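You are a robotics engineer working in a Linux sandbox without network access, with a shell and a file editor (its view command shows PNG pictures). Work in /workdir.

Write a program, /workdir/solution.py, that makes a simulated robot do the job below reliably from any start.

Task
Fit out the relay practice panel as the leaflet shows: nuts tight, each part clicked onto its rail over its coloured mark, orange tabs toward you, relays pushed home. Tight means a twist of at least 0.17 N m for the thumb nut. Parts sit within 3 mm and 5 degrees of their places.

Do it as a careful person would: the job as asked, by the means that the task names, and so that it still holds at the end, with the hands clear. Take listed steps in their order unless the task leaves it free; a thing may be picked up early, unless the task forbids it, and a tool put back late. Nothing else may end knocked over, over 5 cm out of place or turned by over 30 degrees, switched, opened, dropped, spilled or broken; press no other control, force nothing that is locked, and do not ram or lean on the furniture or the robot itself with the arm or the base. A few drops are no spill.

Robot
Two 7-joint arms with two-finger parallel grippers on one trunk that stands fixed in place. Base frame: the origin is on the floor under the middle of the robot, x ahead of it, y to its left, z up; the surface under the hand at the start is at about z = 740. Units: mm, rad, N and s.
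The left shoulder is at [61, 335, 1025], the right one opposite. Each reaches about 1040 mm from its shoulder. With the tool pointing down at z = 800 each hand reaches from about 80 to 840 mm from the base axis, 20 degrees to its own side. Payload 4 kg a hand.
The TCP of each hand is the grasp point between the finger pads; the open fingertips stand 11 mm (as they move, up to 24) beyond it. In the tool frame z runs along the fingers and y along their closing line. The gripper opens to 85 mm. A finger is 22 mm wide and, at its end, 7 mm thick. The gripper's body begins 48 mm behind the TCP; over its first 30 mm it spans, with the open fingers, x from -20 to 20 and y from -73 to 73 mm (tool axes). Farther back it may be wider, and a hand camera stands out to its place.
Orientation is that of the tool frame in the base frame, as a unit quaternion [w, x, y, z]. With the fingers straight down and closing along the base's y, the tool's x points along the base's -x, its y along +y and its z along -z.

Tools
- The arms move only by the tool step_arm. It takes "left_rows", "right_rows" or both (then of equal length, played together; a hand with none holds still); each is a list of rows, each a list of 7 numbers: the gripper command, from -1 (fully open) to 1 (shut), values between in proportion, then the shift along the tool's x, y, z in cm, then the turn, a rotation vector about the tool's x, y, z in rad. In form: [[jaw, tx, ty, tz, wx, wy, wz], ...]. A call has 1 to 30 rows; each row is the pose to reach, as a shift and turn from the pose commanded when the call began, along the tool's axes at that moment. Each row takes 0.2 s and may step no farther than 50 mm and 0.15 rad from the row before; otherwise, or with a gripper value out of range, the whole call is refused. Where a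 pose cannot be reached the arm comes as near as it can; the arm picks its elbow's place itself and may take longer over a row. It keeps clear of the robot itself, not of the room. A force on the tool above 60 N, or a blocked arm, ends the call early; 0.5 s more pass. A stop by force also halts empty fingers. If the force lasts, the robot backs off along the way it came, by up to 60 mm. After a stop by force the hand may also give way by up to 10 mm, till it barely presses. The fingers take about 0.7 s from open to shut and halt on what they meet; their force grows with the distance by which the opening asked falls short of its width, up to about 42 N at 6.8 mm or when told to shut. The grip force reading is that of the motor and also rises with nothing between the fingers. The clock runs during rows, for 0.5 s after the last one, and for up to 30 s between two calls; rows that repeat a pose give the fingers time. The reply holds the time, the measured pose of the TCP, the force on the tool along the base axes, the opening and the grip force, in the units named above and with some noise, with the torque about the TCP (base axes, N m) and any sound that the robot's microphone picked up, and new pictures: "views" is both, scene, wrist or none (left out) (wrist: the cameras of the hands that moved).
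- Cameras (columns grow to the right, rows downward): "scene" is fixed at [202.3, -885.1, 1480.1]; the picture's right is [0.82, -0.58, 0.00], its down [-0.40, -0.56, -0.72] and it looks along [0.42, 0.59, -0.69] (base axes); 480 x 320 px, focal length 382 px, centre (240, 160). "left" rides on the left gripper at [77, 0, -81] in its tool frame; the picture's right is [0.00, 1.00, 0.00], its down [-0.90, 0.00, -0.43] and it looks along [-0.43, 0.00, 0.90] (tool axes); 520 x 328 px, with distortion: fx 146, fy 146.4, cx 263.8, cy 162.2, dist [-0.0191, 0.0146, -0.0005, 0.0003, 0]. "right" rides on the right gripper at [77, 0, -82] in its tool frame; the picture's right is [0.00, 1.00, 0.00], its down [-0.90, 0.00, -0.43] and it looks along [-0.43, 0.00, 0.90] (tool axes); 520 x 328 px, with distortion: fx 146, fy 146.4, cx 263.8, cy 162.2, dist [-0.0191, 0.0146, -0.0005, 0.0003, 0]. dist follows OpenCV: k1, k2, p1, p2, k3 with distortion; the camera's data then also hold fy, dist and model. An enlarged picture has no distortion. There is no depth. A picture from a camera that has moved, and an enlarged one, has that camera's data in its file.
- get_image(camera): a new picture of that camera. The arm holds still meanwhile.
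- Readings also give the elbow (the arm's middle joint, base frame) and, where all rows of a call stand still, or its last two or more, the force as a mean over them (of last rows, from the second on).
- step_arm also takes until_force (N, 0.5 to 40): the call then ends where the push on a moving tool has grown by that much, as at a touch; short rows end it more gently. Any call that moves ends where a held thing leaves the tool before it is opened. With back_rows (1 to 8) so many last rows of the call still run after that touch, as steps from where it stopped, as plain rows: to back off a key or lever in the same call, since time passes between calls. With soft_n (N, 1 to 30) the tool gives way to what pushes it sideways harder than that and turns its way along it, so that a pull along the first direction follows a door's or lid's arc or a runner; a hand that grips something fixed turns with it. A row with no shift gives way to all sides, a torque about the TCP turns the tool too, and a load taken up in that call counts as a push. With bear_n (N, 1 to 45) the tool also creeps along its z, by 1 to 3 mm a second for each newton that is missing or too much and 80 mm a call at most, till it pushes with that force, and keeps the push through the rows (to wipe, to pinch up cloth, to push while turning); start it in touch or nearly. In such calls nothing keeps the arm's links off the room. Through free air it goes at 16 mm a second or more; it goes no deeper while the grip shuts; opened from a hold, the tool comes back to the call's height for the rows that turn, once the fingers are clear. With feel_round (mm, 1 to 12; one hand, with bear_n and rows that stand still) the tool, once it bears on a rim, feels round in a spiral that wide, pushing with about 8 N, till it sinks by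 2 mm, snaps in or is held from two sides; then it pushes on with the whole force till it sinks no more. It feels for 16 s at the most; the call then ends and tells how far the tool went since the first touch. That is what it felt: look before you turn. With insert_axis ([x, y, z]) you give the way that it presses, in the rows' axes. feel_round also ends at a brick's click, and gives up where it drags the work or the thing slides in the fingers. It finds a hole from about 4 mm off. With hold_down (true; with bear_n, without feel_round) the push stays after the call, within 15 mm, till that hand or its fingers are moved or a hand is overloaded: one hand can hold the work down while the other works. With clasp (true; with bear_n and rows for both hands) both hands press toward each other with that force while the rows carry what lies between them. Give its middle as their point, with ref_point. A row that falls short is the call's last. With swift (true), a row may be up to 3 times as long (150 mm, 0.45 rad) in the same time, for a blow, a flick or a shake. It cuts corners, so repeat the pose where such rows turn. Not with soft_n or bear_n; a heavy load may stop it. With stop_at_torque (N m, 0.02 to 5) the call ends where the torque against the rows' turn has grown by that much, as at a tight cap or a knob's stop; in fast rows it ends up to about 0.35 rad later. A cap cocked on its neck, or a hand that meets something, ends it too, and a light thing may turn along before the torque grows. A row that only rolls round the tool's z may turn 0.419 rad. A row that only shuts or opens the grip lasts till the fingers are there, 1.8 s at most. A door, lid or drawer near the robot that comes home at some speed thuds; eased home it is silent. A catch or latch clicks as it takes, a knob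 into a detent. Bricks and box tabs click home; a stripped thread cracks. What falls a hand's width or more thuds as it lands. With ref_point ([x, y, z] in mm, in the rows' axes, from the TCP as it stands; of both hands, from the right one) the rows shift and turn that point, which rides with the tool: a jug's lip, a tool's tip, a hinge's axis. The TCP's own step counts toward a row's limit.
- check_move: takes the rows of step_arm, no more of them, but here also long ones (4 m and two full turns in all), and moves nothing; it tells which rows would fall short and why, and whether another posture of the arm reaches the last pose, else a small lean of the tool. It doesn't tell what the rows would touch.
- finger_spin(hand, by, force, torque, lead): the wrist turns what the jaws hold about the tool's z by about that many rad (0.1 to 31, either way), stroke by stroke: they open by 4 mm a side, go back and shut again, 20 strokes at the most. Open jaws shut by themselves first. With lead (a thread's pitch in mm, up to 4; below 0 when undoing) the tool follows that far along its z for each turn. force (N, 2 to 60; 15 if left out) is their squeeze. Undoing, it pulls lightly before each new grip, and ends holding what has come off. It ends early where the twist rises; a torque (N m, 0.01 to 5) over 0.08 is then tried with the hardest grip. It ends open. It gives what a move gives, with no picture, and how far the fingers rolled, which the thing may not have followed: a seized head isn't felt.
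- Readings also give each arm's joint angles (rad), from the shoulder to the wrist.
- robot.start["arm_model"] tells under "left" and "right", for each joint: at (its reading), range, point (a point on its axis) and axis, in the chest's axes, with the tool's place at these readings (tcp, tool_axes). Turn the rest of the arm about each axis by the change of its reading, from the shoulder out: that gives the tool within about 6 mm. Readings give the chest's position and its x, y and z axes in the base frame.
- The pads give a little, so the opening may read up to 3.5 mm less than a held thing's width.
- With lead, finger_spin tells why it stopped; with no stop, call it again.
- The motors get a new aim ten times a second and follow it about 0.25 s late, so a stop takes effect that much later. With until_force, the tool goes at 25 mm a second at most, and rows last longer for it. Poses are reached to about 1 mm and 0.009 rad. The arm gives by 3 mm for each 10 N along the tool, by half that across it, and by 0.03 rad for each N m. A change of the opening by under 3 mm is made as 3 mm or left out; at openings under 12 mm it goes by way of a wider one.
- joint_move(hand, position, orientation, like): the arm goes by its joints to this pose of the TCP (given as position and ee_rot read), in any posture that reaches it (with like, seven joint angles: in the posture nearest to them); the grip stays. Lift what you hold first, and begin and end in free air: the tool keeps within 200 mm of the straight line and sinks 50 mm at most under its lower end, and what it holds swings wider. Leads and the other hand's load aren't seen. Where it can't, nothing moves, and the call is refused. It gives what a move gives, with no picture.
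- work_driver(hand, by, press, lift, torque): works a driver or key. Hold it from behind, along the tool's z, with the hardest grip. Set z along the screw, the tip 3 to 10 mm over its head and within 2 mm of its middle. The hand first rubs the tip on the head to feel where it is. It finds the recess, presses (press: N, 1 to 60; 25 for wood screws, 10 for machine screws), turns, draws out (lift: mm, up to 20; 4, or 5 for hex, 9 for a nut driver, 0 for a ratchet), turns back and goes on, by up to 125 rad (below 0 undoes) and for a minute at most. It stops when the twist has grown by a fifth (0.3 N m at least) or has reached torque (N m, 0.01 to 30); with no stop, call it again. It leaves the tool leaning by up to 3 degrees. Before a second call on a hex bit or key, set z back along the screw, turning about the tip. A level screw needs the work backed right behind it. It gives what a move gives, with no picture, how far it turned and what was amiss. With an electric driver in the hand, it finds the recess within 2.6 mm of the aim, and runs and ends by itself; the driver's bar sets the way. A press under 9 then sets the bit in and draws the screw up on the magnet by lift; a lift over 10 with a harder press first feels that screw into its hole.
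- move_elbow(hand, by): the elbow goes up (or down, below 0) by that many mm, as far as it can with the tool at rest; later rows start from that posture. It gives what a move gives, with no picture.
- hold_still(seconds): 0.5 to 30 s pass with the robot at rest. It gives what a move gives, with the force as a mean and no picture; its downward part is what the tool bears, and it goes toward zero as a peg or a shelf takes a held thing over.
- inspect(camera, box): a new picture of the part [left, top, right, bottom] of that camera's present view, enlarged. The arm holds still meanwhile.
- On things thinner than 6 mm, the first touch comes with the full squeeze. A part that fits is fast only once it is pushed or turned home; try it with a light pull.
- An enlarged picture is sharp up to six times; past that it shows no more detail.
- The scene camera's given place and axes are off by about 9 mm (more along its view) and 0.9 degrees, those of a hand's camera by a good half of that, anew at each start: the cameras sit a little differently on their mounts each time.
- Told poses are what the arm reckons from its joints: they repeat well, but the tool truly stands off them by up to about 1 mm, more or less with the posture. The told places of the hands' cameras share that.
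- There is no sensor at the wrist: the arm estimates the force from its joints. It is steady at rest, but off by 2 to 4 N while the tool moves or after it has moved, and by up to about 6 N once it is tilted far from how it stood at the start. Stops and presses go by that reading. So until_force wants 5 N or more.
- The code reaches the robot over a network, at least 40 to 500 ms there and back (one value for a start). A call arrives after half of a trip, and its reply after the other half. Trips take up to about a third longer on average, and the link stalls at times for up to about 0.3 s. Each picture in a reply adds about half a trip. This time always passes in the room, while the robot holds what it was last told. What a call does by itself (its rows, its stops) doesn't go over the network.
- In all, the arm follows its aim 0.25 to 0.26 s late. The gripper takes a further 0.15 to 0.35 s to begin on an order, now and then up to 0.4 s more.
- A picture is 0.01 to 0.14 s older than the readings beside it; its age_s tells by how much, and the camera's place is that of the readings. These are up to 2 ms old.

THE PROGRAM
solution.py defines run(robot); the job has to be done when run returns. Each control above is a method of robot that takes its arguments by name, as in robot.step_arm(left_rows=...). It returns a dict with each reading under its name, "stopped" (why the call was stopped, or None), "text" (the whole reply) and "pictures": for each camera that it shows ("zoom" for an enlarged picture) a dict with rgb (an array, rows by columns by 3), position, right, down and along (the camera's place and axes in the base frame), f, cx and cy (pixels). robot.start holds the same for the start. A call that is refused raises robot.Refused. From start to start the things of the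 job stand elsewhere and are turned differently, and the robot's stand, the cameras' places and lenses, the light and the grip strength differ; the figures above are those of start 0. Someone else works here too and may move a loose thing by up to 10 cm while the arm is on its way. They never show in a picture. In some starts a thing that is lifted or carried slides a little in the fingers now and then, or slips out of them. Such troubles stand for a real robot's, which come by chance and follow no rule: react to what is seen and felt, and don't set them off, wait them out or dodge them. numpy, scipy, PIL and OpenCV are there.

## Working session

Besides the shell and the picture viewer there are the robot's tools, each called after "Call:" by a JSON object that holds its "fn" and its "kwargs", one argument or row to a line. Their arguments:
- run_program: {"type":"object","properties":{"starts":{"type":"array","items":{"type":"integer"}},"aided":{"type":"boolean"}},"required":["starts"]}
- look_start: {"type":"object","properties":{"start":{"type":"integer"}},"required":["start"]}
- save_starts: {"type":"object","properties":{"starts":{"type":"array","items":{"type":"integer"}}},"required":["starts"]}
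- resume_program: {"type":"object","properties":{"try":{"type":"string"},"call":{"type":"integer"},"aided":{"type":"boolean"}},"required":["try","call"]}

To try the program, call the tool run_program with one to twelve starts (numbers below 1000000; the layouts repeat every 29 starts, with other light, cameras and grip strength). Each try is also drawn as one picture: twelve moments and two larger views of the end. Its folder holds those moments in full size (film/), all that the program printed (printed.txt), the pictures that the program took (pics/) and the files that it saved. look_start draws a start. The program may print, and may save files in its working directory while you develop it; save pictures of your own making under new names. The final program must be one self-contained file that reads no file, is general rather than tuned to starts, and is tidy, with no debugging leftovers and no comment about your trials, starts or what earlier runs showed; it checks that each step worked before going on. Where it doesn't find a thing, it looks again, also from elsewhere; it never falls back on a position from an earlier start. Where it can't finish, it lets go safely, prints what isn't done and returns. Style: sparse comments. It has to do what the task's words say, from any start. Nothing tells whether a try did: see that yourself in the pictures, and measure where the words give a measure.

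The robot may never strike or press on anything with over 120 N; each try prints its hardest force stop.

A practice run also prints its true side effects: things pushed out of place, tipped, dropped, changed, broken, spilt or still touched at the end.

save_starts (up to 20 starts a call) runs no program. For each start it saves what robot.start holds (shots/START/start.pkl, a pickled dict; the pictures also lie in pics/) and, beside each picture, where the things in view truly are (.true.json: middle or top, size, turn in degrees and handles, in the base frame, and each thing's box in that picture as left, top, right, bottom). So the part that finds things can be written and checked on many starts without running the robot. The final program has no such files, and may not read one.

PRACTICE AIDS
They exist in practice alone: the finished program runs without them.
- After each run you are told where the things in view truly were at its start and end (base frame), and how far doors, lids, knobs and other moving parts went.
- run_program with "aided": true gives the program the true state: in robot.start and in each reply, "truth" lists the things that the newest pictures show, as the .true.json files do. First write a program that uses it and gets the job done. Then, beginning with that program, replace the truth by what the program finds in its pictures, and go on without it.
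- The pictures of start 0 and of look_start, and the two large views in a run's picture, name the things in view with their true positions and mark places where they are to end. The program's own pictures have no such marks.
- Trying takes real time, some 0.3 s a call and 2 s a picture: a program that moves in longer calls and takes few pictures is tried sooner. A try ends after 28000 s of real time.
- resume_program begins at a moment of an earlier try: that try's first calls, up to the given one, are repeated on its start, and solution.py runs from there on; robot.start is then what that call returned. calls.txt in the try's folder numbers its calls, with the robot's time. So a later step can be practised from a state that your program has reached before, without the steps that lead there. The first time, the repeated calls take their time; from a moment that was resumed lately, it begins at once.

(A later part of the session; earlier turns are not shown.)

```bash
cd /workdir && cat src/h_work.py
```

```text
# ---------------------------------------------------------------- handling parts

HOVER = 95.0


class Handler(Planner):
    """Picks parts up, passes them from hand to hand and puts them down."""

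    def __init__(self, robot):
        super().__init__(robot)
        self.last_place = np.array([500.0, 0, TABLE])
        self.chosen = []

    def persist(self, move, *arguments, tries=40):
        """Repeats a move until it tells that its aim is reached, recovering from mishaps on the way."""
        reason = "it did not work"
        for _ in range(tries):
            try:
                if self.plate_lost:
                    self.search_plate()
                if move(*arguments):
                    return
            except (Trouble, ValueError) as trouble:
                reason = str(trouble)
                self.setbacks.update(self.chosen)
                self.recover()
        raise Trouble(reason)

    def recover(self):
        """Takes stock of the hands after a mishap and gets them clear."""
        for arm in self.arms:
            arm.rest()
            arm.aim = arm.tool
            if arm.load and arm.gap < 5:
                self.last_place, arm.load = arm.held[:3, 3], None
        for arm in sorted(self.arms, key=lambda arm: bool(arm.load)):
            other = self.other(arm)
            with contextlib.suppress(Trouble):
                if not arm.load and not arm.asked:
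                    arm.set_gap(arm.gap + 10)
                if room(arm.bodies(arm.tool), other.bodies(other.tool)) < 25:
                    arm.glide(arm.tool @ BACK_OFF)
                elif arm.tool[2, 3] < TABLE + 150:
                    arm.rise(TABLE + 160 - arm.tool[2, 3])

    def fetch(self, step):
        for _ in range(4):
            if self.missing():
                self.search(self.last_place)
            if things := [thing for thing in self.loose if thing.kind is step.kind]:
                break
        else:
            raise Lost(f"the {step.name} is not to be seen")
        strays = [thing for thing in things if clearance(*thing.body, self.panel()) < 8 and thing.middle[2] > self.plate[2, 3]]
        way_on = self.ways(step, things[0].middle)
        options = [(self.best_pick(thing, way_on), thing) for thing in strays or things]
        if not any(hold for hold, _ in options):
            neighbours = [other for other in self.loose if clearance(*things[0].body, [other.body]) < 30]
            options = [(cheapest(self.picks(thing)), thing) for thing in neighbours]
        hold, thing = min(options, key=lambda option: option[0].cost if option[0] else np.inf, default=(None, None))
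        if not hold:
            raise Trouble(f"the {step.name} cannot be taken hold of")
        self.chosen = [(hold.arm, hold.grip)]
        self.pick(thing, hold)

    def pick(self, thing, hold):
        arm, grip = hold.arm, hold.grip
        self.last_place = thing.middle
        arm.asked = min(grip.width + 9 + min(hold.room, 11), OPEN)
        tool = hold.frame @ grip.tool
        up = unit(Z - tool[2, 1] * tool[:3, 1])
        hover = max((arm.eased(pose(40 * up + (0, aside, HOVER - 40)) @ tool) for aside in (0, -50, 50)),
                    key=lambda above: (arm.reaches(above), min(8, room(arm.bodies(above), self.fixtures))))
        self.travel(arm, hover)
        views = [arm.look(thing.middle, 105)]
        gone = [other for other in self.loose if is_gone(other, views)]
        if not gone:
            arm.glide(pose(40 * up) @ tool, 70)
            views.append(arm.look(thing.middle, thing.shape.radius + 8))
            gone = [thing] if is_gone(thing, views[1:]) else []
        if gone:
            self.loose = [other for other in self.loose if other not in gone]
            self.chosen = []
            raise Trouble("something has been moved")
        spread = ON_TABLE[:5] + (1e-4,) if thing.shape is NUT and abs(thing.frame[2, 2]) > 0.9 else ON_TABLE
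        thing.frame = fit(*thing.body, views, spread)[0] @ inv(thing.frame) @ hold.frame
        tool = thing.frame @ grip.tool
        self.loose.remove(thing)
        arm.approach(pose(8 * up) @ tool, tool)
        self.take(arm, thing, grip)
        if arm.feel(shift(z=9) @ arm.tool):
            self.let_go(arm)
            raise Trouble("the part is stuck")
        self.lift(arm, hover)
        self.check_load(arm)

    def lift(self, arm, hover):
        """Raises a part, away from the table's edge as soon as there is room."""
        straight, inward, obstacles = arm.line(hover, 60), self.inward(arm.load.middle), self.obstacles()
        for late, share in itertools.product((0, 0.3, 0.6), (1, 0.5)):
            rows = [shift(*inward * share * np.clip(1.7 * (k + 1) / len(straight) - late, 0, 1)) @ row
                    for k, row in enumerate(straight)]
            if all(arm.chain.spans(row) and room(arm.bodies(row), obstacles) > 10 for row in rows):
                return arm.move(rows)
        return arm.move(straight)

    def take(self, arm, thing, grip):
        """Shuts the fingers on a part, which squares it up between them."""
        arm.set_gap(0)
        if abs(arm.gap - grip.width) > 3.5:
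            raise Trouble("the fingers did not shut on the part as they should")
        off = offset(thing.frame @ grip.tool, arm.tool) * (1, 0, 1, 0, 1, 0)
        arm.load, arm.grip = thing, dataclasses.replace(grip, tool=grip.tool @ nudge(off))
        thing.views = []

    def check_load(self, arm, helper=None):
        """Measures how a part lies in the fingers; tells whether that is as it was.

        A second hand near by looks too, and the part's pose is then the one that suits both."""
        thing = arm.load
        middle, radius = apply(arm.held, thing.shape.middle), thing.shape.radius + 8
        views = [arm.look(middle, radius, hand(helper.gap, helper.tool) if helper else ())]
        if arm.gap < 5:
            raise Trouble("the part has slipped out")
        thing.frame, score = fit_in_hand(thing.shape, arm.held, views[0])
        # Unless the part has plainly slid, the earlier pictures of this grip have a say too.
        earlier = thing.views[-3:] if edge_score(thing.shape, arm.held, views) > 0.8 * score else []
        thing.views = [view.carried(arm.tool @ inv(view.tool)) for view in earlier] + views
        if earlier:
            thing.frame = max(thing.frame, arm.held, key=lambda frame: edge_score(thing.shape, frame, thing.views))
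        if score < 0.3 or abs(arm.gap - arm.grip.width) > 4:
            thing.in_doubt = True
        if helper:
            views.append(helper.look(middle, radius, hand(arm.gap, arm.tool)))
        thing.orient(views)
        moved = apart(arm.held @ pose(thing.shape.middle), thing.frame @ pose(thing.shape.middle))
        arm.grip = dataclasses.replace(arm.grip, tool=inv(thing.frame) @ arm.tool)
        if helper:
            thing.frame = fit(*thing.body, views, (20, 20, 20, 1e-4, 1e-4, 1e-4))[0]
        return moved[0] < 3 and moved[1] < 0.06 and not thing.in_doubt

    def hand_over(self, giver, hold):
        taker, thing = hold.arm, giver.load
        self.travel(giver, hold.frame @ giver.grip.tool)
        if not self.check_load(giver):
            return
        taker.asked = hold.grip.width + 14
        self.travel(taker, hold.frame @ hold.grip.tool @ BACK_OFF, alone=False)
        if not self.check_load(giver, taker):
            return
        tool = thing.frame @ hold.grip.tool
        taker.glide(tool @ shift(z=-35), 70)
        taker.approach(tool @ shift(z=-20), tool)
        self.take(taker, thing, hold.grip)
        giver.load = None
        giver.set_gap(giver.gap + 12)
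        giver.glide(giver.aim @ BACK_OFF, 70)
        self.check_load(taker, giver)

    def set_aside(self, arm, way_on=None):
        """Puts a part down on the table, where it will be looked at afresh."""
        if not arm.load:
            return True
        hold = self.lay_down(arm, way_on)
        if not hold:
            raise Trouble("there is no room to put the part down")
        tool = hold.frame @ arm.grip.tool
        self.travel(arm, arm.eased(shift(z=HOVER) @ tool))
        arm.glide(shift(z=50) @ tool, 70)
        arm.feel(shift(z=-8) @ tool, 6)
        self.last_place = apply(hold.frame, arm.load.shape.middle)
        self.let_go(arm)
        return True

    def let_go(self, arm):
        arm.load = None
        arm.set_gap(arm.gap + 9)
        arm.rise(HOVER)


# ---------------------------------------------------------------- doing the job

NUT_TORQUE = 0.3
THREAD = 5.8  # how far a nut runs down its stud
FACING = -PI / 2  # the plate's heading with the orange tabs toward the robot


class Fitter(Handler):
    """Works through the leaflet."""

    def fit_part(self, step):
        self.setbacks.clear()
        if step.kind.shape is NUT:
            self.draw_near()
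        if not self.missing():
            self.persist(self.record, PLATE, self.plate, tries=3)
        self.persist(self.advance, step)
        if step.kind.shape is NUT:
            self.persist(self.tighten, self.fitted[-1], [], tries=12)

    def advance(self, step):
        """Takes the next move toward fitting a part; tells whether it is on its seat."""
        arm = next((arm for arm in self.arms if arm.load), None)
        if not arm:
            self.fetch(step)
            return False
        arm.load.moves += 1
        arm.load.in_doubt |= arm.load.moves > 8
        way_on = self.ways(step, arm.tool[:3, 3]) if arm.load.kind is step.kind and not arm.load.in_doubt else None
        hold = way_on and way_on(arm, arm.grip)
        self.chosen = [(hold.arm, hold.grip)] if hold else []
        if not hold or hold.cost >= SET_ASIDE:
            self.set_aside(arm, way_on)
        elif hold.arm is not arm:
            self.hand_over(arm, hold)
        else:
            return self.seat(arm, inv(self.plate) @ hold.frame)
        return False

    def seat(self, arm, seat):
        thing = arm.load
        relay = pin_cue in thing.kind.cues
        clear = 21 if thing.shape in (RAIL, NUT) else 13
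        # A terminal block comes down a little apart from its neighbour.
        aside = 4 if thing.shape is BLOCK else 0

        def tool(z, x=0.0):
            return self.plate @ shift(x, 0, z) @ seat @ arm.grip.tool

        def height():
            return (inv(self.plate @ seat) @ arm.held)[2, 3]

        self.travel(arm, arm.eased(tool(HOVER, aside)))
        if not (self.find_plate(arm) and self.check_load(arm)):
            return False
        arm.glide(tool(55, aside), 70)
        arm.approach(tool(clear + 8, aside))
        # What the camera tells worst is how far the part is from it, so further tries vary that.
        for farther, wary in ((0, relay), (2, relay), (-2, relay), (0, False)):
            if not (self.find_plate(arm) and self.check_load(arm)):
                arm.rise(HOVER - clear)
                return False
            measured = arm.grip
            arm.grip = dataclasses.replace(measured, tool=measured.tool @ pose(farther * unit(arm.mount[:3, 3])))
            arm.clicked = False
            arm.feel(tool(clear + 4))
            arm.feel(tool(clear))
            unloaded = arm.force
            arm.feel(tool(-8), 6)
            if thing.shape in (RAIL, NUT):
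                done = height() < (2.5 if thing.shape is RAIL else THREAD + 4) and arm.gap > 5
            else:
                done = height() < (8.3 if relay else 7) and self.push_home(arm, unloaded, wary)
            if done or self.lies_ready(arm, seat):
                self.let_go(arm)
                return (done or self.press_on_top(arm, thing, seat)) and self.check_seat(arm, thing, seat)
            arm.grip = measured
            if arm.feel(tool(clear + 8)) and arm.gap > 5 and height() < 4:
                self.let_go(arm)
                return self.check_seat(arm, thing, seat)
        thing.refuse()
        raise Trouble("the part does not go home")

    def push_home(self, arm, unloaded, wary=False):
        """Presses down, harder and harder, until the part snaps in. wary: it should begin to yield well before that."""
        start = arm.tool[2, 3]
        for _ in range(14):
            load, sunk = arm.force - unloaded, start - arm.tool[2, 3]
            if arm.clicked or load[2] > (32 if wary and sunk < 0.8 else 50) or sunk > 6:
                break
            deeper = shift(*0.15 * load[:2], -min(4, (54 - load[2]) / 3)) @ arm.aim
            if arm.play(arm.line(deeper, 12) + [deeper])["stopped"]:
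                break
        arm.play(arm.line(arm.tool, 30))
        return arm.clicked

    def lies_ready(self, arm, seat):
        """Whether the fingers have slid down a part that stands square on its seat."""
        if arm.load.shape in (RAIL, NUT) or (inv(self.plate @ seat) @ arm.held)[2, 3] > 0:
            return False
        self.check_load(arm)
        self.find_plate(arm)
        off = offset(self.plate @ seat, arm.held)
        return (abs(off) < (1.5, 1.5, 6, 0.05, 0.05, 0.05)).all()

    def press_on_top(self, arm, thing, seat):
        """Pushes a part home with the shut fingers, clear of the breaker's lever."""
        spot = (0, 7, 67.8) if thing.shape is BREAKER else (0, 0, thing.shape.corners[:, 2].max())
        axes = (self.plate @ seat @ arm.grip.tool)[:3, :3]
        tip = -11 * np.clip(10 * axes[2, 0], -1, 1) * X + finger_reach(0) * Z
        self.last_place = apply(self.plate @ seat, spot)
        tool = pose(self.last_place - axes @ tip, axes)
        arm.set_gap(0)
        arm.glide(shift(z=22) @ tool, 70)
        arm.approach(shift(z=12) @ tool)
        unloaded = arm.force
        arm.feel(shift(z=-6) @ tool, 6)
        clicked = self.push_home(arm, unloaded)
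        arm.rise(HOVER)
        return clicked

    def measure(self, arm, thing, spread, heights=(0,)):
        """How far a fitted part stands from its seat, and how well the picture bears that out."""
        self.find_plate(arm)
        seat = self.plate @ thing.frame
        view = arm.look(apply(seat, thing.shape.middle), thing.shape.radius + 8, self.panel(thing)[5:])
        frame, score = best_of(fit(thing.shape, seat @ shift(z=z), [view], spread) for z in heights)
        return offset(seat, frame), score

    def check_seat(self, arm, thing, seat):
        thing.frame = seat
        self.fitted.append(thing)
        with contextlib.suppress(Trouble):
            off, score = self.measure(arm, thing, ON_TABLE, [THREAD if thing.shape is NUT else 0])
            if not arm.clicked and (score < 0.2 or np.linalg.norm(off[:2]) > 3):
                self.fitted.pop()
                self.last_place = (self.plate @ seat)[:3, 3]
        return thing in self.fitted

    def tighten(self, nut, rounds):
        """Grips a nut anew and spins it. It is tight when it is down and resists the full twist twice running."""
        seat, obstacles = self.plate @ nut.frame, self.obstacles(nut)
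        arms = sorted(self.arms, key=lambda arm: apart(arm.tool, seat)[0])
        holds = (self.hold(arm, grip, seat, obstacles, 0.06) for arm in arms
                 for grip in sorted(nut.kind.grips, key=lambda grip: apart(seat @ grip.tool, arm.tool)[1]))
        hold = next(filter(None, holds), None)
        if not hold:
            raise Trouble("the nut is out of reach")
        arm = hold.arm
        arm.asked = hold.grip.width + 10
        self.travel(arm, shift(z=55) @ seat @ hold.grip.tool)
        off, _ = self.measure(arm, nut, (0.01, 0.01, 20, 1e-4, 1e-4, 1e-4), (0, 3, 6))
        height = np.clip(off[2], 0, THREAD)
        tool = self.plate @ nut.frame @ shift(z=height) @ hold.grip.tool
        arm.glide(shift(z=22) @ tool, 70)
        arm.approach(shift(z=10) @ tool, tool)
        reply = arm.call("finger_spin", hand=arm.name, by=31, lead=1.0, torque=NUT_TORQUE)
        arm.aim = arm.tool
        arm.set_gap(hold.grip.width + 10)
        arm.rise(HOVER)
        rounds.append("rose to the torque" in str(reply["stopped"]))
        return height < 1.5 and rounds[-2:] == [True, True]

    def slide_plate(self, end_cost):
        """Slides and turns the plate over the table by one of its rails; tells whether it is as well as it can be."""
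        path = self.slide_path(end_cost)
        left = apart(self.plate, path[-1])
        if left[0] < 5 and left[1] < 0.05:
            return True
        arm, handle, tools = self.stroke(path)
        arm.asked = 46
        self.travel(arm, arm.eased(shift(z=HOVER) @ self.plate @ handle))
        if not self.find_plate(arm):
            return False
        arm.glide(shift(z=55) @ self.plate @ handle, 70)
        arm.approach(shift(z=25) @ self.plate @ handle, self.plate @ handle)
        arm.set_gap(0)
        try:
            if abs(arm.gap - 35) < 3.5:
                arm.move(tools)
        finally:
            self.plate = arm.tool @ inv(handle)
        self.let_go(arm)
        self.find_plate(arm)
        return False

    def draw_near(self):
        """Draws the plate in if a stud is beyond the reach of both hands."""
        def overreach(places, angle):
            studs = places[..., None, :] + np.array(STUDS) @ rotation(angle * Z)[:2, :2].T
            reach = np.minimum(*(np.linalg.norm(studs - arm.chain.shoulder[:2], axis=-1) for arm in self.arms))
            return np.maximum(reach.max(-1) - 685, 0)

        self.persist(lambda: overreach(self.plate[:2, 3], heading(self.plate)) < 18
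                     or self.slide_plate(lambda places, angle: 3 * overreach(places, angle)), tries=8)

    def turn_to_face(self):
        def askew(angle):
            return abs(wrap(angle - FACING))

        self.persist(lambda: askew(heading(self.plate)) < 0.06
                     or self.slide_plate(lambda places, angle: np.full(places.shape[:2], 2e4 * askew(angle))), tries=10)
        if askew(heading(self.plate)) > 0.15:
            raise Trouble("there is no room to turn the plate")

    def clear_hands(self):
        self.plate_lost = False
        for arm in self.arms:
            with contextlib.suppress(Trouble):
                self.persist(self.set_aside, arm, tries=3)
        for arm in self.arms:
            with contextlib.suppress(Trouble):
                self.park(arm)


def run(robot):
    fitter = Fitter(robot)
    jobs = [("find the parts", functools.partial(fitter.persist, fitter.survey, tries=3))]
    jobs += [(f"fit the {step.name}", functools.partial(fitter.fit_part, step)) for step in STEPS]
    jobs += [("turn the orange tabs toward the robot", fitter.turn_to_face)]
    try:
        while jobs:
            jobs[0][1]()
            jobs.pop(0)
    except (Trouble, Lost) as trouble:
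        print(f"Stopped: {trouble}. Not done:", "; ".join(name for name, _ in jobs))
    else:
        print("The panel is fitted out.")
    fitter.clear_hands()
```

```bash
cd /workdir && cat src/a_geom.py src/d_arm.py
```

```text
"""Fits out the relay practice panel. Lengths in mm, poses as 4x4 matrices in the base frame."""
import collections
import contextlib
import copy
import dataclasses
import functools
import itertools

import cv2
import numpy as np
from scipy import ndimage
from scipy.optimize import least_squares
from scipy.spatial import ConvexHull, cKDTree
from scipy.spatial.transform import Rotation

PI = np.pi
X, Y, Z = np.eye(3)


class Trouble(Exception):
    """A step did not work."""


class Lost(Exception):
    """A part is nowhere to be found."""


# ---------------------------------------------------------------- geometry

def rotation(vector):
    return cv2.Rodrigues(np.array(vector, float))[0]


def rotvec(matrix):
    return Rotation.from_matrix(matrix).as_rotvec()


def pose(position=(0, 0, 0), axes=np.eye(3)):
    out = np.eye(4)
    out[:3, :3], out[:3, 3] = axes, position
    return out


def shift(x=0.0, y=0.0, z=0.0):
    return pose((x, y, z))


def turn(x=0.0, y=0.0, z=0.0):
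    return pose(axes=rotation((x, y, z)))


def nudge(six):
    return pose(six[:3], rotation(six[3:]))


def inv(frame):
    return pose(-frame[:3, :3].T @ frame[:3, 3], frame[:3, :3].T)


def apply(frame, points):
    return np.asarray(points, float) @ frame[:3, :3].T + frame[:3, 3]


def offset(a, b):
    """Shift and rotation vector that lead from a to b, in a's axes."""
    step = inv(a) @ b
    return np.r_[step[:3, 3], rotvec(step[:3, :3])]


def apart(a, b):
    six = offset(a, b)
    return np.linalg.norm(six[:3]), np.linalg.norm(six[3:])


def heading(frame):
    return np.arctan2(frame[1, 0], frame[0, 0])


def wrap(angle):
    return (angle + PI) % (2 * PI) - PI


def mix(a, b, share):
    return a + (b - a) * share


def unit(vectors):
    return vectors / (np.linalg.norm(vectors, axis=-1, keepdims=True) + 1e-9)


def box(x0, x1, y0, y1, z0, z1):
    return np.array(list(itertools.product((x0, x1), (y0, y1), (z0, z1))), float)


def ring(radius, z, x=0.0, y=0.0, n=24):
    angles = np.arange(n) * 2 * PI / n
    return np.c_[x + radius * np.cos(angles), y + radius * np.sin(angles), np.full(n, z)]


def rectangle(x, y, half_x, half_y, z):
    return [(x + a * half_x, y + b * half_y, z) for a, b in ((-1, -1), (1, -1), (1, 1), (-1, 1))]


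# ---------------------------------------------------------------- arms

DOWN = turn(y=PI)
OPEN = 85.0


def floats(values):
    return [float(v) for v in values]


class Chain:
    """Kinematics of one arm."""

    def __init__(self, start, name):
        model = start["arm_model"][name]
        chest = pose(start["chest position"], np.array(start["chest axes"]).T)
        self.zero = np.array(model["at"])
        self.low, self.high = np.array(model["range"]).T
        self.points = apply(chest, model["point"])
        self.axes = unit(np.array(model["axis"]) @ chest[:3, :3].T)
        self.tool = chest @ pose(model["tcp"], np.array(model["tool_axes"]).T)
        self.shoulder = self.points[1]
        self.wrist = apply(inv(self.tool), self.points[5])
        self.shortest, self.longest = 260, np.linalg.norm(np.diff(self.points[1::2], axis=0), axis=1).sum() - 12

    def forward(self, joints):
        frame, points, axes = np.eye(4), np.zeros((7, 3)), np.zeros((7, 3))
        for i, (point, axis) in enumerate(zip(self.points, self.axes)):
            points[i], axes[i] = frame[:3, :3] @ point + frame[:3, 3], frame[:3, :3] @ axis
            frame[:3, :3] = frame[:3, :3] @ rotation(axis * (joints[i] - self.zero[i]))
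            frame[:3, 3] = points[i] - frame[:3, :3] @ point
        return frame @ self.tool, points, axes

    def stretch(self, target):
        return np.linalg.norm(apply(target, self.wrist) - self.shoulder)

    def spans(self, target):
        return self.shortest < self.stretch(target) < self.longest

    def drawn_in(self, target):
        """A tool pose, shifted just enough to lie within the arm's span."""
        stretch = self.stretch(target)
        outward = unit(apply(target, self.wrist) - self.shoulder)
        return pose(outward * (np.clip(stretch, self.shortest, self.longest) - stretch)) @ target

    def descend(self, target, joints, elbow):
        joints = np.array(joints, float)
        for _ in range(40):
            tool, points, axes = self.forward(joints)
            miss = np.r_[(target - tool)[:3, 3] / 400, rotvec(target[:3, :3] @ tool[:3, :3].T), elbow - joints[2]]
            if abs(miss).max() < 1e-3:
                return wrap(joints)
            slope = np.vstack([np.cross(axes, tool[:3, 3] - points).T / 400, axes.T, np.eye(7)[2]])
            step = np.linalg.solve(slope.T @ slope + 1e-3 * np.eye(7), slope.T @ miss)
            joints += step * min(1, 0.6 / (abs(step[:6]).max() + 1e-9))
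            joints[3] = max(joints[3], 0.15)
        return None

    def solve(self, target):
        """Joint angles for a tool pose with the elbow up and room at every joint, or None."""
        if not self.spans(target):
            return None
        for elbow in (-0.5, -0.9, -0.1, -1.3, 0.3):
            joints = self.descend(target, (0, 0.7, elbow, 1.4, 0.3, 1.1, 0), elbow)
            if joints is None:
                continue
            flipped = wrap(joints * (1, 1, 1, 1, 1, -1, 1) + (0, 0, 0, 0, PI, 0, PI))
            joints = flipped if joints[5] < 0 else joints
            room = np.minimum(joints - self.low, self.high - joints)
            if (room > (0.15, 0.15, 0.15, 0.08, 0.2, 0.08, 0.15)).all() and joints[5] > 0.25 and joints[1] < 1.45:
                return joints
        return None


class Arm:
    """One arm with its gripper and camera."""

    def __init__(self, robot, name):
        self.robot, self.name = robot, name
        self.side = 1 if name == "left" else -1
        self.chain = Chain(robot.start, name)
        self.read(robot.start)
        self.aim = self.tool
        self.asked = OPEN
        self.lens = robot.start["pictures"][name]
        self.mount = inv(self.tool) @ told_pose(self.lens)
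        self.mount_error = np.eye(4)
        self.wood = np.zeros(3)
        self.home = shift(400, self.side * 450, 1030) @ turn(z=self.side * 1.5) @ DOWN
        self.load = self.grip = None
        self.clicked = False

    @property
    def held(self):
        return self.tool @ inv(self.grip.tool)

    def bodies(self, tool):
        """The hand at a pose, with what it holds."""
        held = [(self.load.shape, tool @ inv(self.grip.tool))] if self.load else []
        return hand(max(self.gap, self.asked), tool) + held

    def reaches(self, tool):
        return self.side * tool[1, 3] > -260 and self.chain.solve(tool) is not None

    def eased(self, tool, pivot=None):
        """A tool pose, leant just enough to lie within the arm's length."""
        pivot = tool[:3, 3] if pivot is None else pivot
        axis = unit(np.cross(pivot - self.chain.shoulder, Z))
        leant = (pose(pivot, rotation(axis * lean)) @ pose(-pivot) @ tool for lean in np.arange(0, 1, 0.02))
        return next(filter(self.chain.spans, leant), tool)

    def route(self, target, joints, curve, detour):
        """Rows to a target, turning as the joints would. curve: 0 is a straight line, 1 the joints' own arc."""
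        ends = ((self.joints, self.aim), (joints, target))
        errors = [offset(self.chain.forward(angles)[0], tool) for angles, tool in ends]
        rows = [self.aim, self.aim]
        for k in np.linspace(0, 1, 241):
            turned = self.chain.forward(mix(self.joints, joints, k))[0] @ nudge(mix(*errors, k))
            place = mix(mix(self.aim, target, k), turned, curve)[:3, 3] + min(1, 5 * k, 5 - 5 * k) * np.array(detour)
            row = self.chain.drawn_in(pose(place, turned[:3, :3]))
            if (np.array(apart(rows[-2], row)) < (46, 0.14)).all():
                rows.pop()
            rows.append(row)
        return rows[1:]

    def read(self, reply):
        w, x, y, z = reply[self.name + "_ee_rot"]
        self.tool = pose(reply[self.name + "_position"], Rotation.from_quat([x, y, z, w]).as_matrix())
        self.joints = np.array(reply[self.name + "_joint angles"])
        self.force = np.array(reply[self.name + "_wrist_force"])
        self.gap = reply[self.name + "_finger_gap"]

    def call(self, control, **arguments):
        try:
            reply = getattr(self.robot, control)(**arguments)
        except self.robot.Refused as refusal:
            raise Trouble(f"{control} was refused: {refusal}") from refusal
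        if self.name + "_position" in reply:
            self.read(reply)
        self.clicked |= any(sound in reply["text"] for sound in ("snap", "click"))
        return reply

    def rest(self, seconds=0.5):
        return self.call("hold_still", seconds=seconds)

    def play(self, poses, **options):
        jaw = 1 - 2 * self.asked / OPEN
        for first in range(0, len(poses), 30):
            batch = poses[first:first + 30]
            rows = [floats([jaw, *offset(self.aim, p) / (10, 10, 10, 1, 1, 1)]) for p in batch]
            reply = self.call("step_arm", **{self.name + "_rows": rows}, **options)
            short = "out of reach" in reply["text"]
            self.aim = self.tool if reply["stopped"] or short or "bear_n" in options else batch[-1]
            if short and apart(self.tool, batch[-1])[0] > 3 and not reply["stopped"]:
                raise Trouble(f"the {self.name} arm fell short")
            if reply["stopped"]:
                break
        return reply

    def move(self, poses):
        """Plays rows that should meet nothing."""
        reply = self.play(poses)
        if reply["stopped"]:
            raise Trouble(f"the {self.name} arm stopped: {reply['stopped']}")
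        return reply

    def line(self, target, speed):
        six = offset(self.aim, target)
        n = int(max(np.linalg.norm(six[:3]) / (0.2 * speed), np.linalg.norm(six[3:]) / 0.12)) + 1
        return [self.aim @ nudge(six * (k + 1) / n) for k in range(n)]

    def glide(self, target, speed=100.0):
        return self.move(self.line(target, speed))

    def feel(self, target, force=9.0):
        """Creeps toward a pose, aiming off by as much as the arm now lags; tells whether it touched something."""
        return bool(self.play(self.line(target @ inv(self.tool) @ self.aim, 20), until_force=force)["stopped"])

    def approach(self, *targets):
        """Creeps through poses where nothing should be touched."""
        for target in targets:
            if self.feel(target) and apart(self.tool, target)[0] > 2:
                raise Trouble(f"the {self.name} hand met something")

    def rise(self, by):
        return self.move([self.eased(row) for row in self.line(shift(z=by) @ self.aim, 90)])

    def swing(self, target):
        x, y, z, w = Rotation.from_matrix(target[:3, :3]).as_quat()
        reply = self.call("joint_move", hand=self.name, position=floats(target[:3, 3]),
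                          orientation=floats((w, x, y, z)), like=floats(self.chain.solve(target)))
        self.aim = self.tool if reply["stopped"] else target
        return reply

    def set_gap(self, gap):
        self.asked = float(np.clip(gap, 0, OPEN))
        return self.play([self.aim] * 2)

    def look(self, point, radius, blockers=()):
        """An enlarged picture that shows radius mm around a point."""
        local = apply(inv(self.tool @ self.mount @ self.mount_error), point)
        depth = max(local[2], 30)
        size = np.array(self.lens["rgb"].shape[1::-1])
        high = np.clip(self.lens["f"] * radius * np.linalg.norm(local) / depth ** 2, size[1] / 12, size[1] / 2.1)
        half = size / size[1] * high
        middle = np.clip(self.lens["f"] * local[:2] / depth + (self.lens["cx"], self.lens["cy"]), half, size - half)
        reply = self.call("inspect", camera=self.name, box=floats([*(middle - half), *(middle + half)]))
        picture = reply["pictures"]["zoom"]
        told = told_pose(picture)
        self.tool = told @ inv(self.mount)
        return View(picture, told @ self.mount_error, self.tool, [*hand(self.gap, self.tool)[:2], *blockers], self.wood)

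    def viewpoint(self, point, distance, yaw, lean=0.0):
        """The tool pose, leaning forward by lean, that sees a point well clear of the fingers."""
        axes = turn(z=self.side * yaw) @ turn(y=-lean) @ DOWN
        sight = distance * np.array([0, -np.sin(0.3), np.cos(0.3)])
        return self.eased(pose(point - apply(axes @ self.mount, sight)) @ axes, np.array(point, float))
```

```bash
cd /workdir && cat src/f_bench.py src/g_plan.py
```

```text
# ---------------------------------------------------------------- the bench: looking and getting about

DETOURS = [(-back, 0, rise) for rise, back in ((0, 0), (40, 0), (40, 50), (90, 0), (70, 110), (160, 40), (120, 190))]


class Bench:
    """The arms, and what is known of the table."""

    def __init__(self, robot):
        self.arms = [Arm(robot, "left"), Arm(robot, "right")]
        self.plate = self.top = None
        self.plate_lost = False
        self.sweep_lines = itertools.cycle((560, 490, 620))
        self.fixtures, self.loose = [], []
        self.fitted = []  # poses in the plate's frame
        self.records = {}

    def other(self, arm):
        return self.arms[arm is self.arms[0]]

    def panel(self, without=None):
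        if self.plate is None:
            return []
        bodies = [(PLATE, np.eye(4))] + [(STUD, shift(*stud)) for stud in STUDS]
        bodies += [thing.body for thing in self.fitted if thing is not without]
        return [(shape, self.plate @ frame) for shape, frame in bodies]

    def obstacles(self, without=None):
        return self.fixtures + self.panel(without) + [thing.body for thing in self.loose if thing is not without]

    def missing(self):
        known = self.loose + self.fitted + [arm.load for arm in self.arms if arm.load]
        return collections.Counter(step.kind for step in STEPS) - collections.Counter(thing.kind for thing in known)

    def inward(self, place):
        """The level shift that takes a place well away from the table's edges."""
        cells = MAP[::5, ::5][self.top[::5, ::5]]
        return np.clip(place[..., :2], cells.min(0) + 140, cells.max(0) - 140) - place[..., :2]

    def travel(self, arm, target, alone=True):
        """Brings a hand to a pose through free air, a load over the table if it can. alone: the other arm makes way."""
        def brink(tools):
            return abs(self.inward(np.array(tools)[:, :3, 3])).max()

        other = self.other(arm)
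        if alone:
            self.park(other)
        joints = arm.chain.solve(target)
        if joints is None:
            raise Trouble(f"the {arm.name} arm does not reach")
        obstacles = self.obstacles() + other.bodies(other.tool)
        needed = min(20, *(room(arm.bodies(end), obstacles) for end in (arm.aim, target))) - 3
        closest = min(340, *(arm.chain.stretch(end) for end in (arm.aim, target))) - 20
        for wary, detour, curve in itertools.product([True] * bool(arm.load) + [False], DETOURS, (0, 0.5, 1)):
            rows = arm.route(target, joints, curve, detour)
            if wary and brink(rows) > brink([arm.aim, target]) + 25:
                continue
            halfway = [pose((a + b)[:3, 3] / 2, b[:3, :3]) for a, b in zip([arm.aim] + rows, rows)]
            if min(map(arm.chain.stretch, rows)) > closest and all(
                    room(bodies, obstacles) >= needed and lowest(bodies) > TABLE + 10
                    for bodies in map(arm.bodies, rows + halfway)):
                return arm.move(rows + [target])
        raise Trouble(f"no free way for the {arm.name} arm")

    def park(self, arm):
        if apart(arm.aim, arm.home)[0] > 10:
            self.travel(arm, arm.home, alone=False)
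        if abs(arm.joints - arm.chain.solve(arm.home)).max() > 0.35 and not arm.load:
            with contextlib.suppress(Trouble):
                arm.swing(arm.home)

    def is_free(self, arm, tool):
        return arm.reaches(tool) and room(arm.bodies(tool), self.obstacles()) > 20

    def free_arms(self, place):
        """The empty hands, the one on the side of a place first."""
        return sorted((arm for arm in self.arms if not arm.load), key=lambda arm: -arm.side * place[1])

    def look_from_two_sides(self, place, radius, distance=240):
        for arm, yaw in itertools.product(self.free_arms(place), (0.5, 1.3, -0.3, 2.1, 2.9)):
            tools = [arm.eased(arm.viewpoint(place, distance, yaw) @ shift(y=y), place) for y in (-75, 75)]
            if all(self.is_free(arm, tool) for tool in tools):
                views = []
                for tool in sorted(tools, key=lambda tool: apart(arm.aim, tool)[0]):
                    self.travel(arm, tool)
                    views.append(arm.look(place, radius))
                return views
        return []

    def sweep(self):
        """Pictures of the whole table, for each arm; from another line each time."""
        views, x = {}, next(self.sweep_lines)
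        for arm in self.arms:
            views[arm] = []
            for y in arm.side * np.array([590, 440, 290, 150, 40]):
                self.travel(arm, arm.viewpoint((x, y, TABLE), 400, PI / 2, 0.15))
                views[arm] += [arm.look((ahead, y, TABLE), 120) for ahead in (390, 610, 850)]
            arm.wood = wood_tint(views[arm][1:9:3])
            for view in views[arm]:
                view.wood = arm.wood
        return views

    def calibrate(self, arm):
        """Finds how a hand's camera truly sits, from views of the plate's perforation."""
        sightings = []
        for yaw, lean in ((0.2, 0), (0.2, 0.5), (1.3, -0.45), (2.3, 0), (3.4, 0), (1.8, 0.4), (-0.4, 0.2), (0.8, 0)):
            tool = arm.viewpoint(self.plate[:3, 3], 250, yaw, lean)
            if self.is_free(arm, tool):
                self.travel(arm, tool)
                arm.rest()
                view = arm.look(self.plate[:3, 3], 105)
                if (seen := sight_plate(view, self.plate)) is not None:
                    sightings.append((view.camera, seen))
            for some in itertools.combinations(sightings, 5):
                error, plate, misfit = solve_mount(some)
                if misfit < 1.2:
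                    arm.mount_error, self.plate = arm.mount_error @ error, plate
                    return error
        raise Trouble(f"the {arm.name} camera could not be calibrated")

    def survey(self):
        for arm in sorted(self.arms, key=lambda arm: -arm.side * arm.tool[1, 3]):
            self.park(arm)
        by_arm = self.sweep()
        views = sum(by_arm.values(), [])
        self.plate, score = search_plate(PLATE, self.arms[1].look((560, 0, TABLE), 260), [(560, 0)], 260)
        if score < 0.3:
            raise Trouble("the plate was not found")
        self.find_table(views)
        for arm in self.arms[::-1]:
            error = self.calibrate(arm)
            for view in by_arm[arm]:
                view.camera = view.camera @ error
        self.find_table(views)
        bars = find_bars([(CHANNEL_KIND, TABLE), (KINDS["rail"], TABLE + REST_TOP)], 3, self.unexplained(views), views)
        self.fixtures += [bar.body for bar in bars if bar.kind is CHANNEL_KIND]
        self.loose = [bar for bar in bars if bar.kind is not CHANNEL_KIND]
        if len(bars) != 3 or len(self.loose) != 2:
            raise Trouble("the rails were not found")
        middle = (self.loose[0].middle + self.loose[1].middle) / 2
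        self.fixtures.append((RAIL_REST, shift(*middle[:2], TABLE) @ turn(z=heading(self.loose[0].frame))))
        self.take_stock(views)
        return self.record(*self.fixtures[1])

    def find_table(self, views):
        clutter = clutter_map(views)
        self.top = table_top(clutter)
        leaflet = find_leaflet((clutter > 0.7) & (depth_in(self.top) > 3) & ~footprint(self.panel(), 15))
        self.fixtures, self.loose = [(LEAFLET, fit(LEAFLET, leaflet, views[2::3], reach=8)[0])], []

    def unexplained(self, views, share=0.7):
        known = self.obstacles()
        clutter = clutter_map(views, known)
        shown = (depth_in(self.top) > 3) & ~np.isnan(clutter) & ~footprint(known, 6)
        return ndimage.binary_fill_holes((clutter > share) & shown) & shown

    def take_stock(self, views, share=0.7):
        """Strikes off what the pictures no longer show, and looks closely at whatever is new in them."""
        self.loose = [thing for thing in self.loose if not is_gone(thing, views)]
        rail = KINDS["rail"]
        if self.missing()[rail]:
            levels = [(rail, TABLE), (rail, TABLE + REST_TOP)]
            self.loose += find_bars(levels, self.missing()[rail], self.unexplained(views, share), views)
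        mask = self.unexplained(views, share)
        small = [kind for kind in KINDS.values() if kind is not rail]
        for _ in range(40):
            patch = next_patch(mask)
            if not patch or not self.missing() and all(thing.likeness > 0.3 for thing in self.loose):
                break
            place = patch[1][:3, 3]
            close = self.look_from_two_sides(place, 62)
            thing = close and identify(kinds_by_colour(small, patch, close), place, close, radius=32)
            if close and len(self.missing()) < 3 and not (thing and thing.likeness > 0.42):
                thing = likeliest([thing, *(find_tumbled(kind, place + 8 * Z, close, self.obstacles())
                                            for kind in self.missing() if kind is not rail)])
            mask &= ~footprint([patch, thing.body] if thing else [patch], 9)
            if thing:
                self.enter(thing)
                if thing.middle[2] > TABLE + 20:
                    mask &= self.unexplained(views, share)

    def enter(self, thing):
        """Adds a thing to the stock. If that makes one too many of its kind, the least likely is something else."""
        if not self.missing()[thing.kind]:
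            self.loose.append(thing)
            thing = min((t for t in self.loose if t.kind is thing.kind), key=lambda t: t.likeness)
            self.loose.remove(thing)
            thing = identify([kind for kind in self.missing() if kind.shape is not RAIL], thing.middle, thing.views)
        if thing:
            self.loose.append(thing)

    def record(self, shape, frame):
        """Keeps a picture of a thing from above, against which whatever falls on it later will stand out."""
        options = [(arm, arm.viewpoint(frame[:3, 3], 300, yaw)) for arm in self.arms for yaw in (0, 0.8, 1.6, 2.4)]
        for arm, tool in sorted(options, key=lambda option: np.dot(apart(option[0].tool, option[1]), (1, 50))):
            if self.is_free(arm, tool):
                self.travel(arm, tool)
                self.records[shape] = arm, arm.look(frame[:3, 3], 165).carried(inv(frame))
                return True
        return False

    def rummage(self, shape, frame):
        """Looks for what is missing on a thing that was recorded."""
        if shape not in self.records or not self.missing():
            return
        arm, before = self.records[shape]
        before = before.carried(frame)
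        self.travel(arm, before.tool)
        now = arm.look(frame[:3, 3], 165)
        for patch in changed_patches(before, now, shape, frame)[:3]:
            for kind in self.missing():
                views = self.look_from_two_sides(now.ground(patch.mean(0), frame[2, 3] + 25), kind.shape.radius + 35)
                place = locate_patch(patch, now, views) - 7 * Z
                if views and (thing := find_tumbled(kind, place, views + [now], self.obstacles(), patch)):
                    self.loose.append(thing)

    def search(self, place):
        """Looks for what is missing: round a place first, then on the plate and the channel, then all over."""
        self.take_stock(self.look_from_two_sides(np.r_[place[:2], TABLE], 190, 340))
        self.rummage(PLATE, self.plate)
        self.rummage(*self.fixtures[1])
        if self.missing():
            views = sum(self.sweep().values(), [])
            self.take_stock(views)
            self.take_stock(views, 0.3)

    def find_plate(self, arm):
        """Updates the loose plate's pose from where the hand is; tells whether it has kept its place."""
        between = (self.plate[:3, 3] + np.r_[arm.tool[:2, 3], self.plate[2, 3]]) / 2
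        plate = track_plate(assembly(*self.fitted), arm.look(between, 100, arm.bodies(arm.tool)[3:]), self.plate)
        if plate is None:
            self.plate_lost = True
            raise Trouble("the plate is not where it was")
        self.plate, before = plate, self.plate
        return apart(before, plate)[0] < 5

    def search_plate(self):
        views = self.look_from_two_sides(self.plate[:3, 3], 190, 340)
        if views:
            shape, places = assembly(*self.fitted), self.plate[:3, 3] + spots((-75, 0, 75), (-75, 0, 75), [0])
            plate, score = best_of([fit(shape, self.plate, views), search_plate(shape, views[1], places, 45)])
            if score > 0.3:
                self.plate, self.plate_lost = plate, False
                return
        raise Trouble("the plate was not found")


# ---------------------------------------------------------------- planning

Hold = collections.namedtuple("Hold", "cost arm grip frame room")  # frame: the pose of the part
HAND_OVER, SET_ASIDE = 3.0, 12.0  # costs, on the scale of the grips' costs
BACK_OFF = shift(z=-60)
HANDLES = [shift(x, y, STRIP) @ grip.tool for x in (0, -106, 106) for y in (RAIL_Y, -RAIL_Y)
           for grip in KINDS["rail"].grips if grip.cost == 0 and grip.tool[2, 2] < 0]


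def cheapest(holds):
    return min(filter(None, holds), key=lambda hold: hold.cost, default=None)


@functools.lru_cache(None)
def go_together(a, b):
    """Whether two hands can have these grips on one part at once."""
    if a.tool[:3, 2] @ b.tool[:3, 2] > 0.1:
        return False
    return all(room(hand(a.width + open_a, a.tool @ shift(z=-back_a)),
                    hand(b.width + open_b, b.tool @ shift(z=-back_b))) > 2
               for open_a, back_a, open_b, back_b in ((0, 0, 0, 0), (12, 0, 14, 0), (12, 15, 0, 0), (0, 0, 14, 15)))


class Planner(Bench):
    """Chooses hands, grips and ways."""

    def __init__(self, robot):
        super().__init__(robot)
        self.setbacks = collections.Counter()

    def hold(self, arm, grip, frame, obstacles, tilt=0.85):
        """A hold on a part at a pose, if the hand gets there and has room to open."""
        tool = frame @ grip.tool
        if -tool[2, 2] < np.cos(tilt) or lowest(hand(grip.width, tool)) < TABLE + 1:
            return None
        if not arm.chain.spans(shift(z=55) @ tool) or not arm.reaches(tool):
            return None
        free = room(hand(grip.width + 9, tool) + hand(grip.width, tool)[:1], obstacles)
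        free = min(free, room(hand(grip.width + 20, shift(z=40) @ tool), self.fixtures[:1]))
        stretch = arm.chain.stretch(tool)
        cost = grip.cost + self.setbacks[arm, grip] + 0.4 * max(0, 6 - free) + 0.02 * max(0, stretch - 670)
        return Hold(cost, arm, grip, frame, free) if free > 0.7 else None

    def free_spots(self, near, radius, without=None, count=5):
        """Places on the table, well within reach, with room around them."""
        free = np.minimum(depth_in(~footprint(self.obstacles(without))), depth_in(self.top) - 45)
        merit = np.minimum(free, radius + 35) - 0.08 * np.linalg.norm(MAP - near[:2], axis=2)
        merit -= 0.3 * abs(self.inward(MAP)).max(2)
        merit[(free < radius) | (abs(MAP - (500, 0)) > (190, 450)).any(2)] = -np.inf
        spots = []
        while len(spots) < count and merit.max() > -np.inf:
            spots.append(MAP[np.unravel_index(merit.argmax(), merit.shape)])
            merit[np.linalg.norm(MAP - spots[-1], axis=2) < 70] = -np.inf
        return spots

    def meeting(self, giver, given, taken, shape, spots):
        """A pose of a part in the air at which one hand can give it to the other."""
        taker = self.other(giver)
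        across = unit(given.tool[:3, 2] - taken.tool[:3, 2]) * taker.side
        lined_up = pose(axes=Rotation.align_vectors([Y], [across])[0].as_matrix()) @ pose(-shape.middle)
        turns = [turn(z=yaw) @ turn(y=roll) @ lined_up for yaw in (0, -0.5, 0.5) for roll in np.arange(16) * PI / 8]

        def ease(frame):
            a, b = (frame @ given.tool)[:3], (frame @ taken.tool)[:3]
            return (a + b)[:, 2] @ (0.3, 0, -1) + abs(a - b)[1, 2] + 0.2 * (a + b)[2, 0]

        turns, obstacles = sorted(turns, key=ease)[:-9:-1], self.obstacles(giver.load)
        for spot, turned in itertools.product(spots, turns):
            for height in (115, 190):
                frame = shift(*spot, TABLE + height) @ turned
                bodies = hand(given.width + 12, frame @ given.tool) + hand(taken.width + 14, frame @ taken.tool)
                if lowest(bodies) < TABLE + 30 or room(bodies + [(shape, frame)], obstacles) < 25:
                    continue
                if all(arm.reaches(frame @ grip.tool @ back) for back in (BACK_OFF, np.eye(4))
                       for arm, grip in ((taker, taken), (giver, given))):
                    return frame
                break
        return None

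    def ways(self, step, near):
        """Gives a function that tells the next hold, with the whole cost, from a grip on a part to its seat."""
        obstacles = self.obstacles()
        spots = self.free_spots(np.array([480, 0.5 * near[1]]), 15, count=3) + [(470, 0)]

        @functools.lru_cache(None)
        def way_on(arm, grip, hand_overs=2):
            if not hand_overs:
                return cheapest(self.hold(arm, grip, self.plate @ step.seat @ twin, obstacles, 0.56)
                                for twin in step.kind.twins)
            best = way_on(arm, grip, hand_overs - 1)
            limit = best.cost if best else SET_ASIDE
            if limit < hand_overs * HAND_OVER + 0.5:
                return best
            grips = [g for g in step.kind.grips if hand_overs == 1 or g.cost < 1.5 and go_together(grip, g)]
            onward = [(hold.cost + HAND_OVER + self.setbacks[self.other(arm), taken], taken) for taken in grips
                      if (hold := way_on(self.other(arm), taken, hand_overs - 1))]
            for cost, taken in sorted(onward, key=lambda item: item[0] + 0.1 * item[1].cost):
                if cost < limit and go_together(grip, taken):
                    frame = self.meeting(arm, grip, taken, step.kind.shape, spots)
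                    if frame is not None:
                        return Hold(cost, self.other(arm), taken, frame, 0)
            return best

        return way_on

    def picks(self, thing):
        """The holds on a part where it lies. As a last resort the fingers come askew and turn it as they shut."""
        obstacles = self.obstacles(thing)
        for grips, twists in ((thing.kind.grips, [0]), (nips(thing.shape), [0]), (nips(thing.shape), [-0.35, 0.35])):
            frames = [pose(thing.middle) @ turn(z=twist) @ pose(-thing.middle) @ thing.frame for twist in twists]
            holds = [self.hold(*choice, obstacles) for choice in itertools.product(self.arms, grips, frames)]
            if any(holds):
                return sorted(filter(None, holds), key=lambda hold: hold.cost)
        return []

    def best_pick(self, thing, way_on):
        holds = self.picks(thing)[:16]
        best = holds[0]._replace(cost=holds[0].cost + SET_ASIDE) if holds else None
        for hand_overs, hold in itertools.product(range(3), holds):
            if hold.cost + hand_overs * HAND_OVER < best.cost and (onward := way_on(hold.arm, hold.grip, hand_overs)):
                best = cheapest([best, hold._replace(cost=hold.cost + onward.cost)])
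        return best

    def lay_down(self, arm, way_on):
        """Where to put down what a hand holds, if possible so that it can go on from there."""
        kind, obstacles, best = arm.load.kind, self.obstacles(), None
        rests = [rest @ twin for rest in kind.rests + kind.tumbles for twin in HALF_TURN]
        rests = [(rest, TABLE + max(0, 2 + lowest([(kind.shape, rest)]) - lowest(hand(arm.gap, rest @ arm.grip.tool))))
                 for rest in rests if (rest @ arm.grip.tool)[2, 2] < -0.6]
        for spot in self.free_spots(np.array([460, 0.4 * arm.tool[1, 3]]), min(kind.shape.radius, 30) + 8, count=14):
            frames = [frame for rest, level in rests for frame in all_headings(kind.shape, rest, spot, level, 8)
                      if clearance(kind.shape, frame, obstacles) > 8]
            hold = cheapest(self.hold(arm, arm.grip, frame, obstacles, 0.95) for frame in frames)
            if hold:
                again = way_on and self.best_pick(Thing(kind, hold.frame), way_on)
                best = cheapest([best, hold._replace(cost=again.cost if again else SET_ASIDE)])
                if best.cost < SET_ASIDE or not way_on:
                    break
        return best

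    def slide_path(self, end_cost):
        """Poses through which the plate can slide, round what is in the way, to where end_cost is least."""
        def grid(half):
            return 4.0 * np.dstack(np.mgrid[-half:half + 1, -half:half + 1])

        def overlaps(mask, margin):
            local = sample(mask.astype(np.float32), (grid(85) + self.plate[:2, 3] - MAP_CORNER)[..., ::-1] / CELL)
            shapes = ((abs(grid(44) @ rotation(a * Z)[:2, :2]) < (125 + margin, 100 + margin)).all(2) for a in angles)
            return np.array([cv2.filter2D(local, -1, np.float32(s))[45:-45, 45:-45] for s in shapes]).round(2)

        angles = wrap(np.arange(72) * PI / 36)
        places = grid(40) + self.plate[:2, 3]
        blocked = footprint(self.fixtures + [thing.body for thing in self.loose])
        blocked |= (depth_in(~self.top) > 45) | (MAP[..., 0] < 195)
        toll = 1 + 0.2 * overlaps(blocked, 10) + 4 * overlaps(blocked, 3) + 0.004 * overlaps(~self.top, 0)
        ahead = np.float32([end_cost(places, a) for a in angles]) + overlaps(~self.top, 5) + 3 * toll
        for _ in range(160):
            beside = ndimage.minimum_filter(ahead, footprint=ndimage.generate_binary_structure(3, 1), mode="nearest")
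            beside[[0, -1]] = np.minimum(beside[[0, -1]], ahead[[-1, 0]])
            ahead = np.minimum(ahead, beside + toll)
        cells = [np.array([round(heading(self.plate) * 36 / PI), 40, 40])]
        while True:
            near = np.clip(cells[-1] + np.int_([0 * X, X, -X, Y, -Y, Z, -Z]), (-999, 0, 0), (999, 80, 80))
            best = ahead[near[:, 0] % 72, near[:, 1], near[:, 2]].argmin()
            if best == 0:
                break
            cells.append(near[best])
        cells = np.array([(heading(self.plate) * 36 / PI, 40, 40)] * 2 + cells[1:] + cells[-1:] * 2)
        return [shift(*self.plate[:2, 3] + 4 * (xy - 40), self.plate[2, 3]) @ turn(z=k * PI / 36)
                for k, xy in ((row[0], row[1:]) for row in ndimage.uniform_filter1d(cells, 3, axis=0))]

    def stroke(self, path):
        """The hand, and the grip on a rail, that take the plate farthest along a path."""
        options = []
        obstacles = self.fixtures + [thing.body for thing in self.loose]
        on_plate = [body for body in self.panel() if body[0] is not RAIL]
        for arm, handle in itertools.product(self.arms, HANDLES):
            joints = arm.chain.solve(self.plate @ handle)
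            if joints is None or room(hand(46, self.plate @ handle), on_plate) < 1.5:
                continue
            tools = []
            for frame in path:
                last, joints = joints, arm.chain.solve(frame @ handle)
                if joints is None or abs(joints - last)[6] > 1 or room(hand(46, frame @ handle), obstacles) < 5:
                    break
                tools.append(frame @ handle)
            options.append((len(tools) - abs(handle[0, 3]) / 200, arm, handle, tools))
        if not any(option[3] for option in options):
            raise Trouble("no hand can take hold of the plate")
        return max(options, key=lambda option: option[0])[1:]
```

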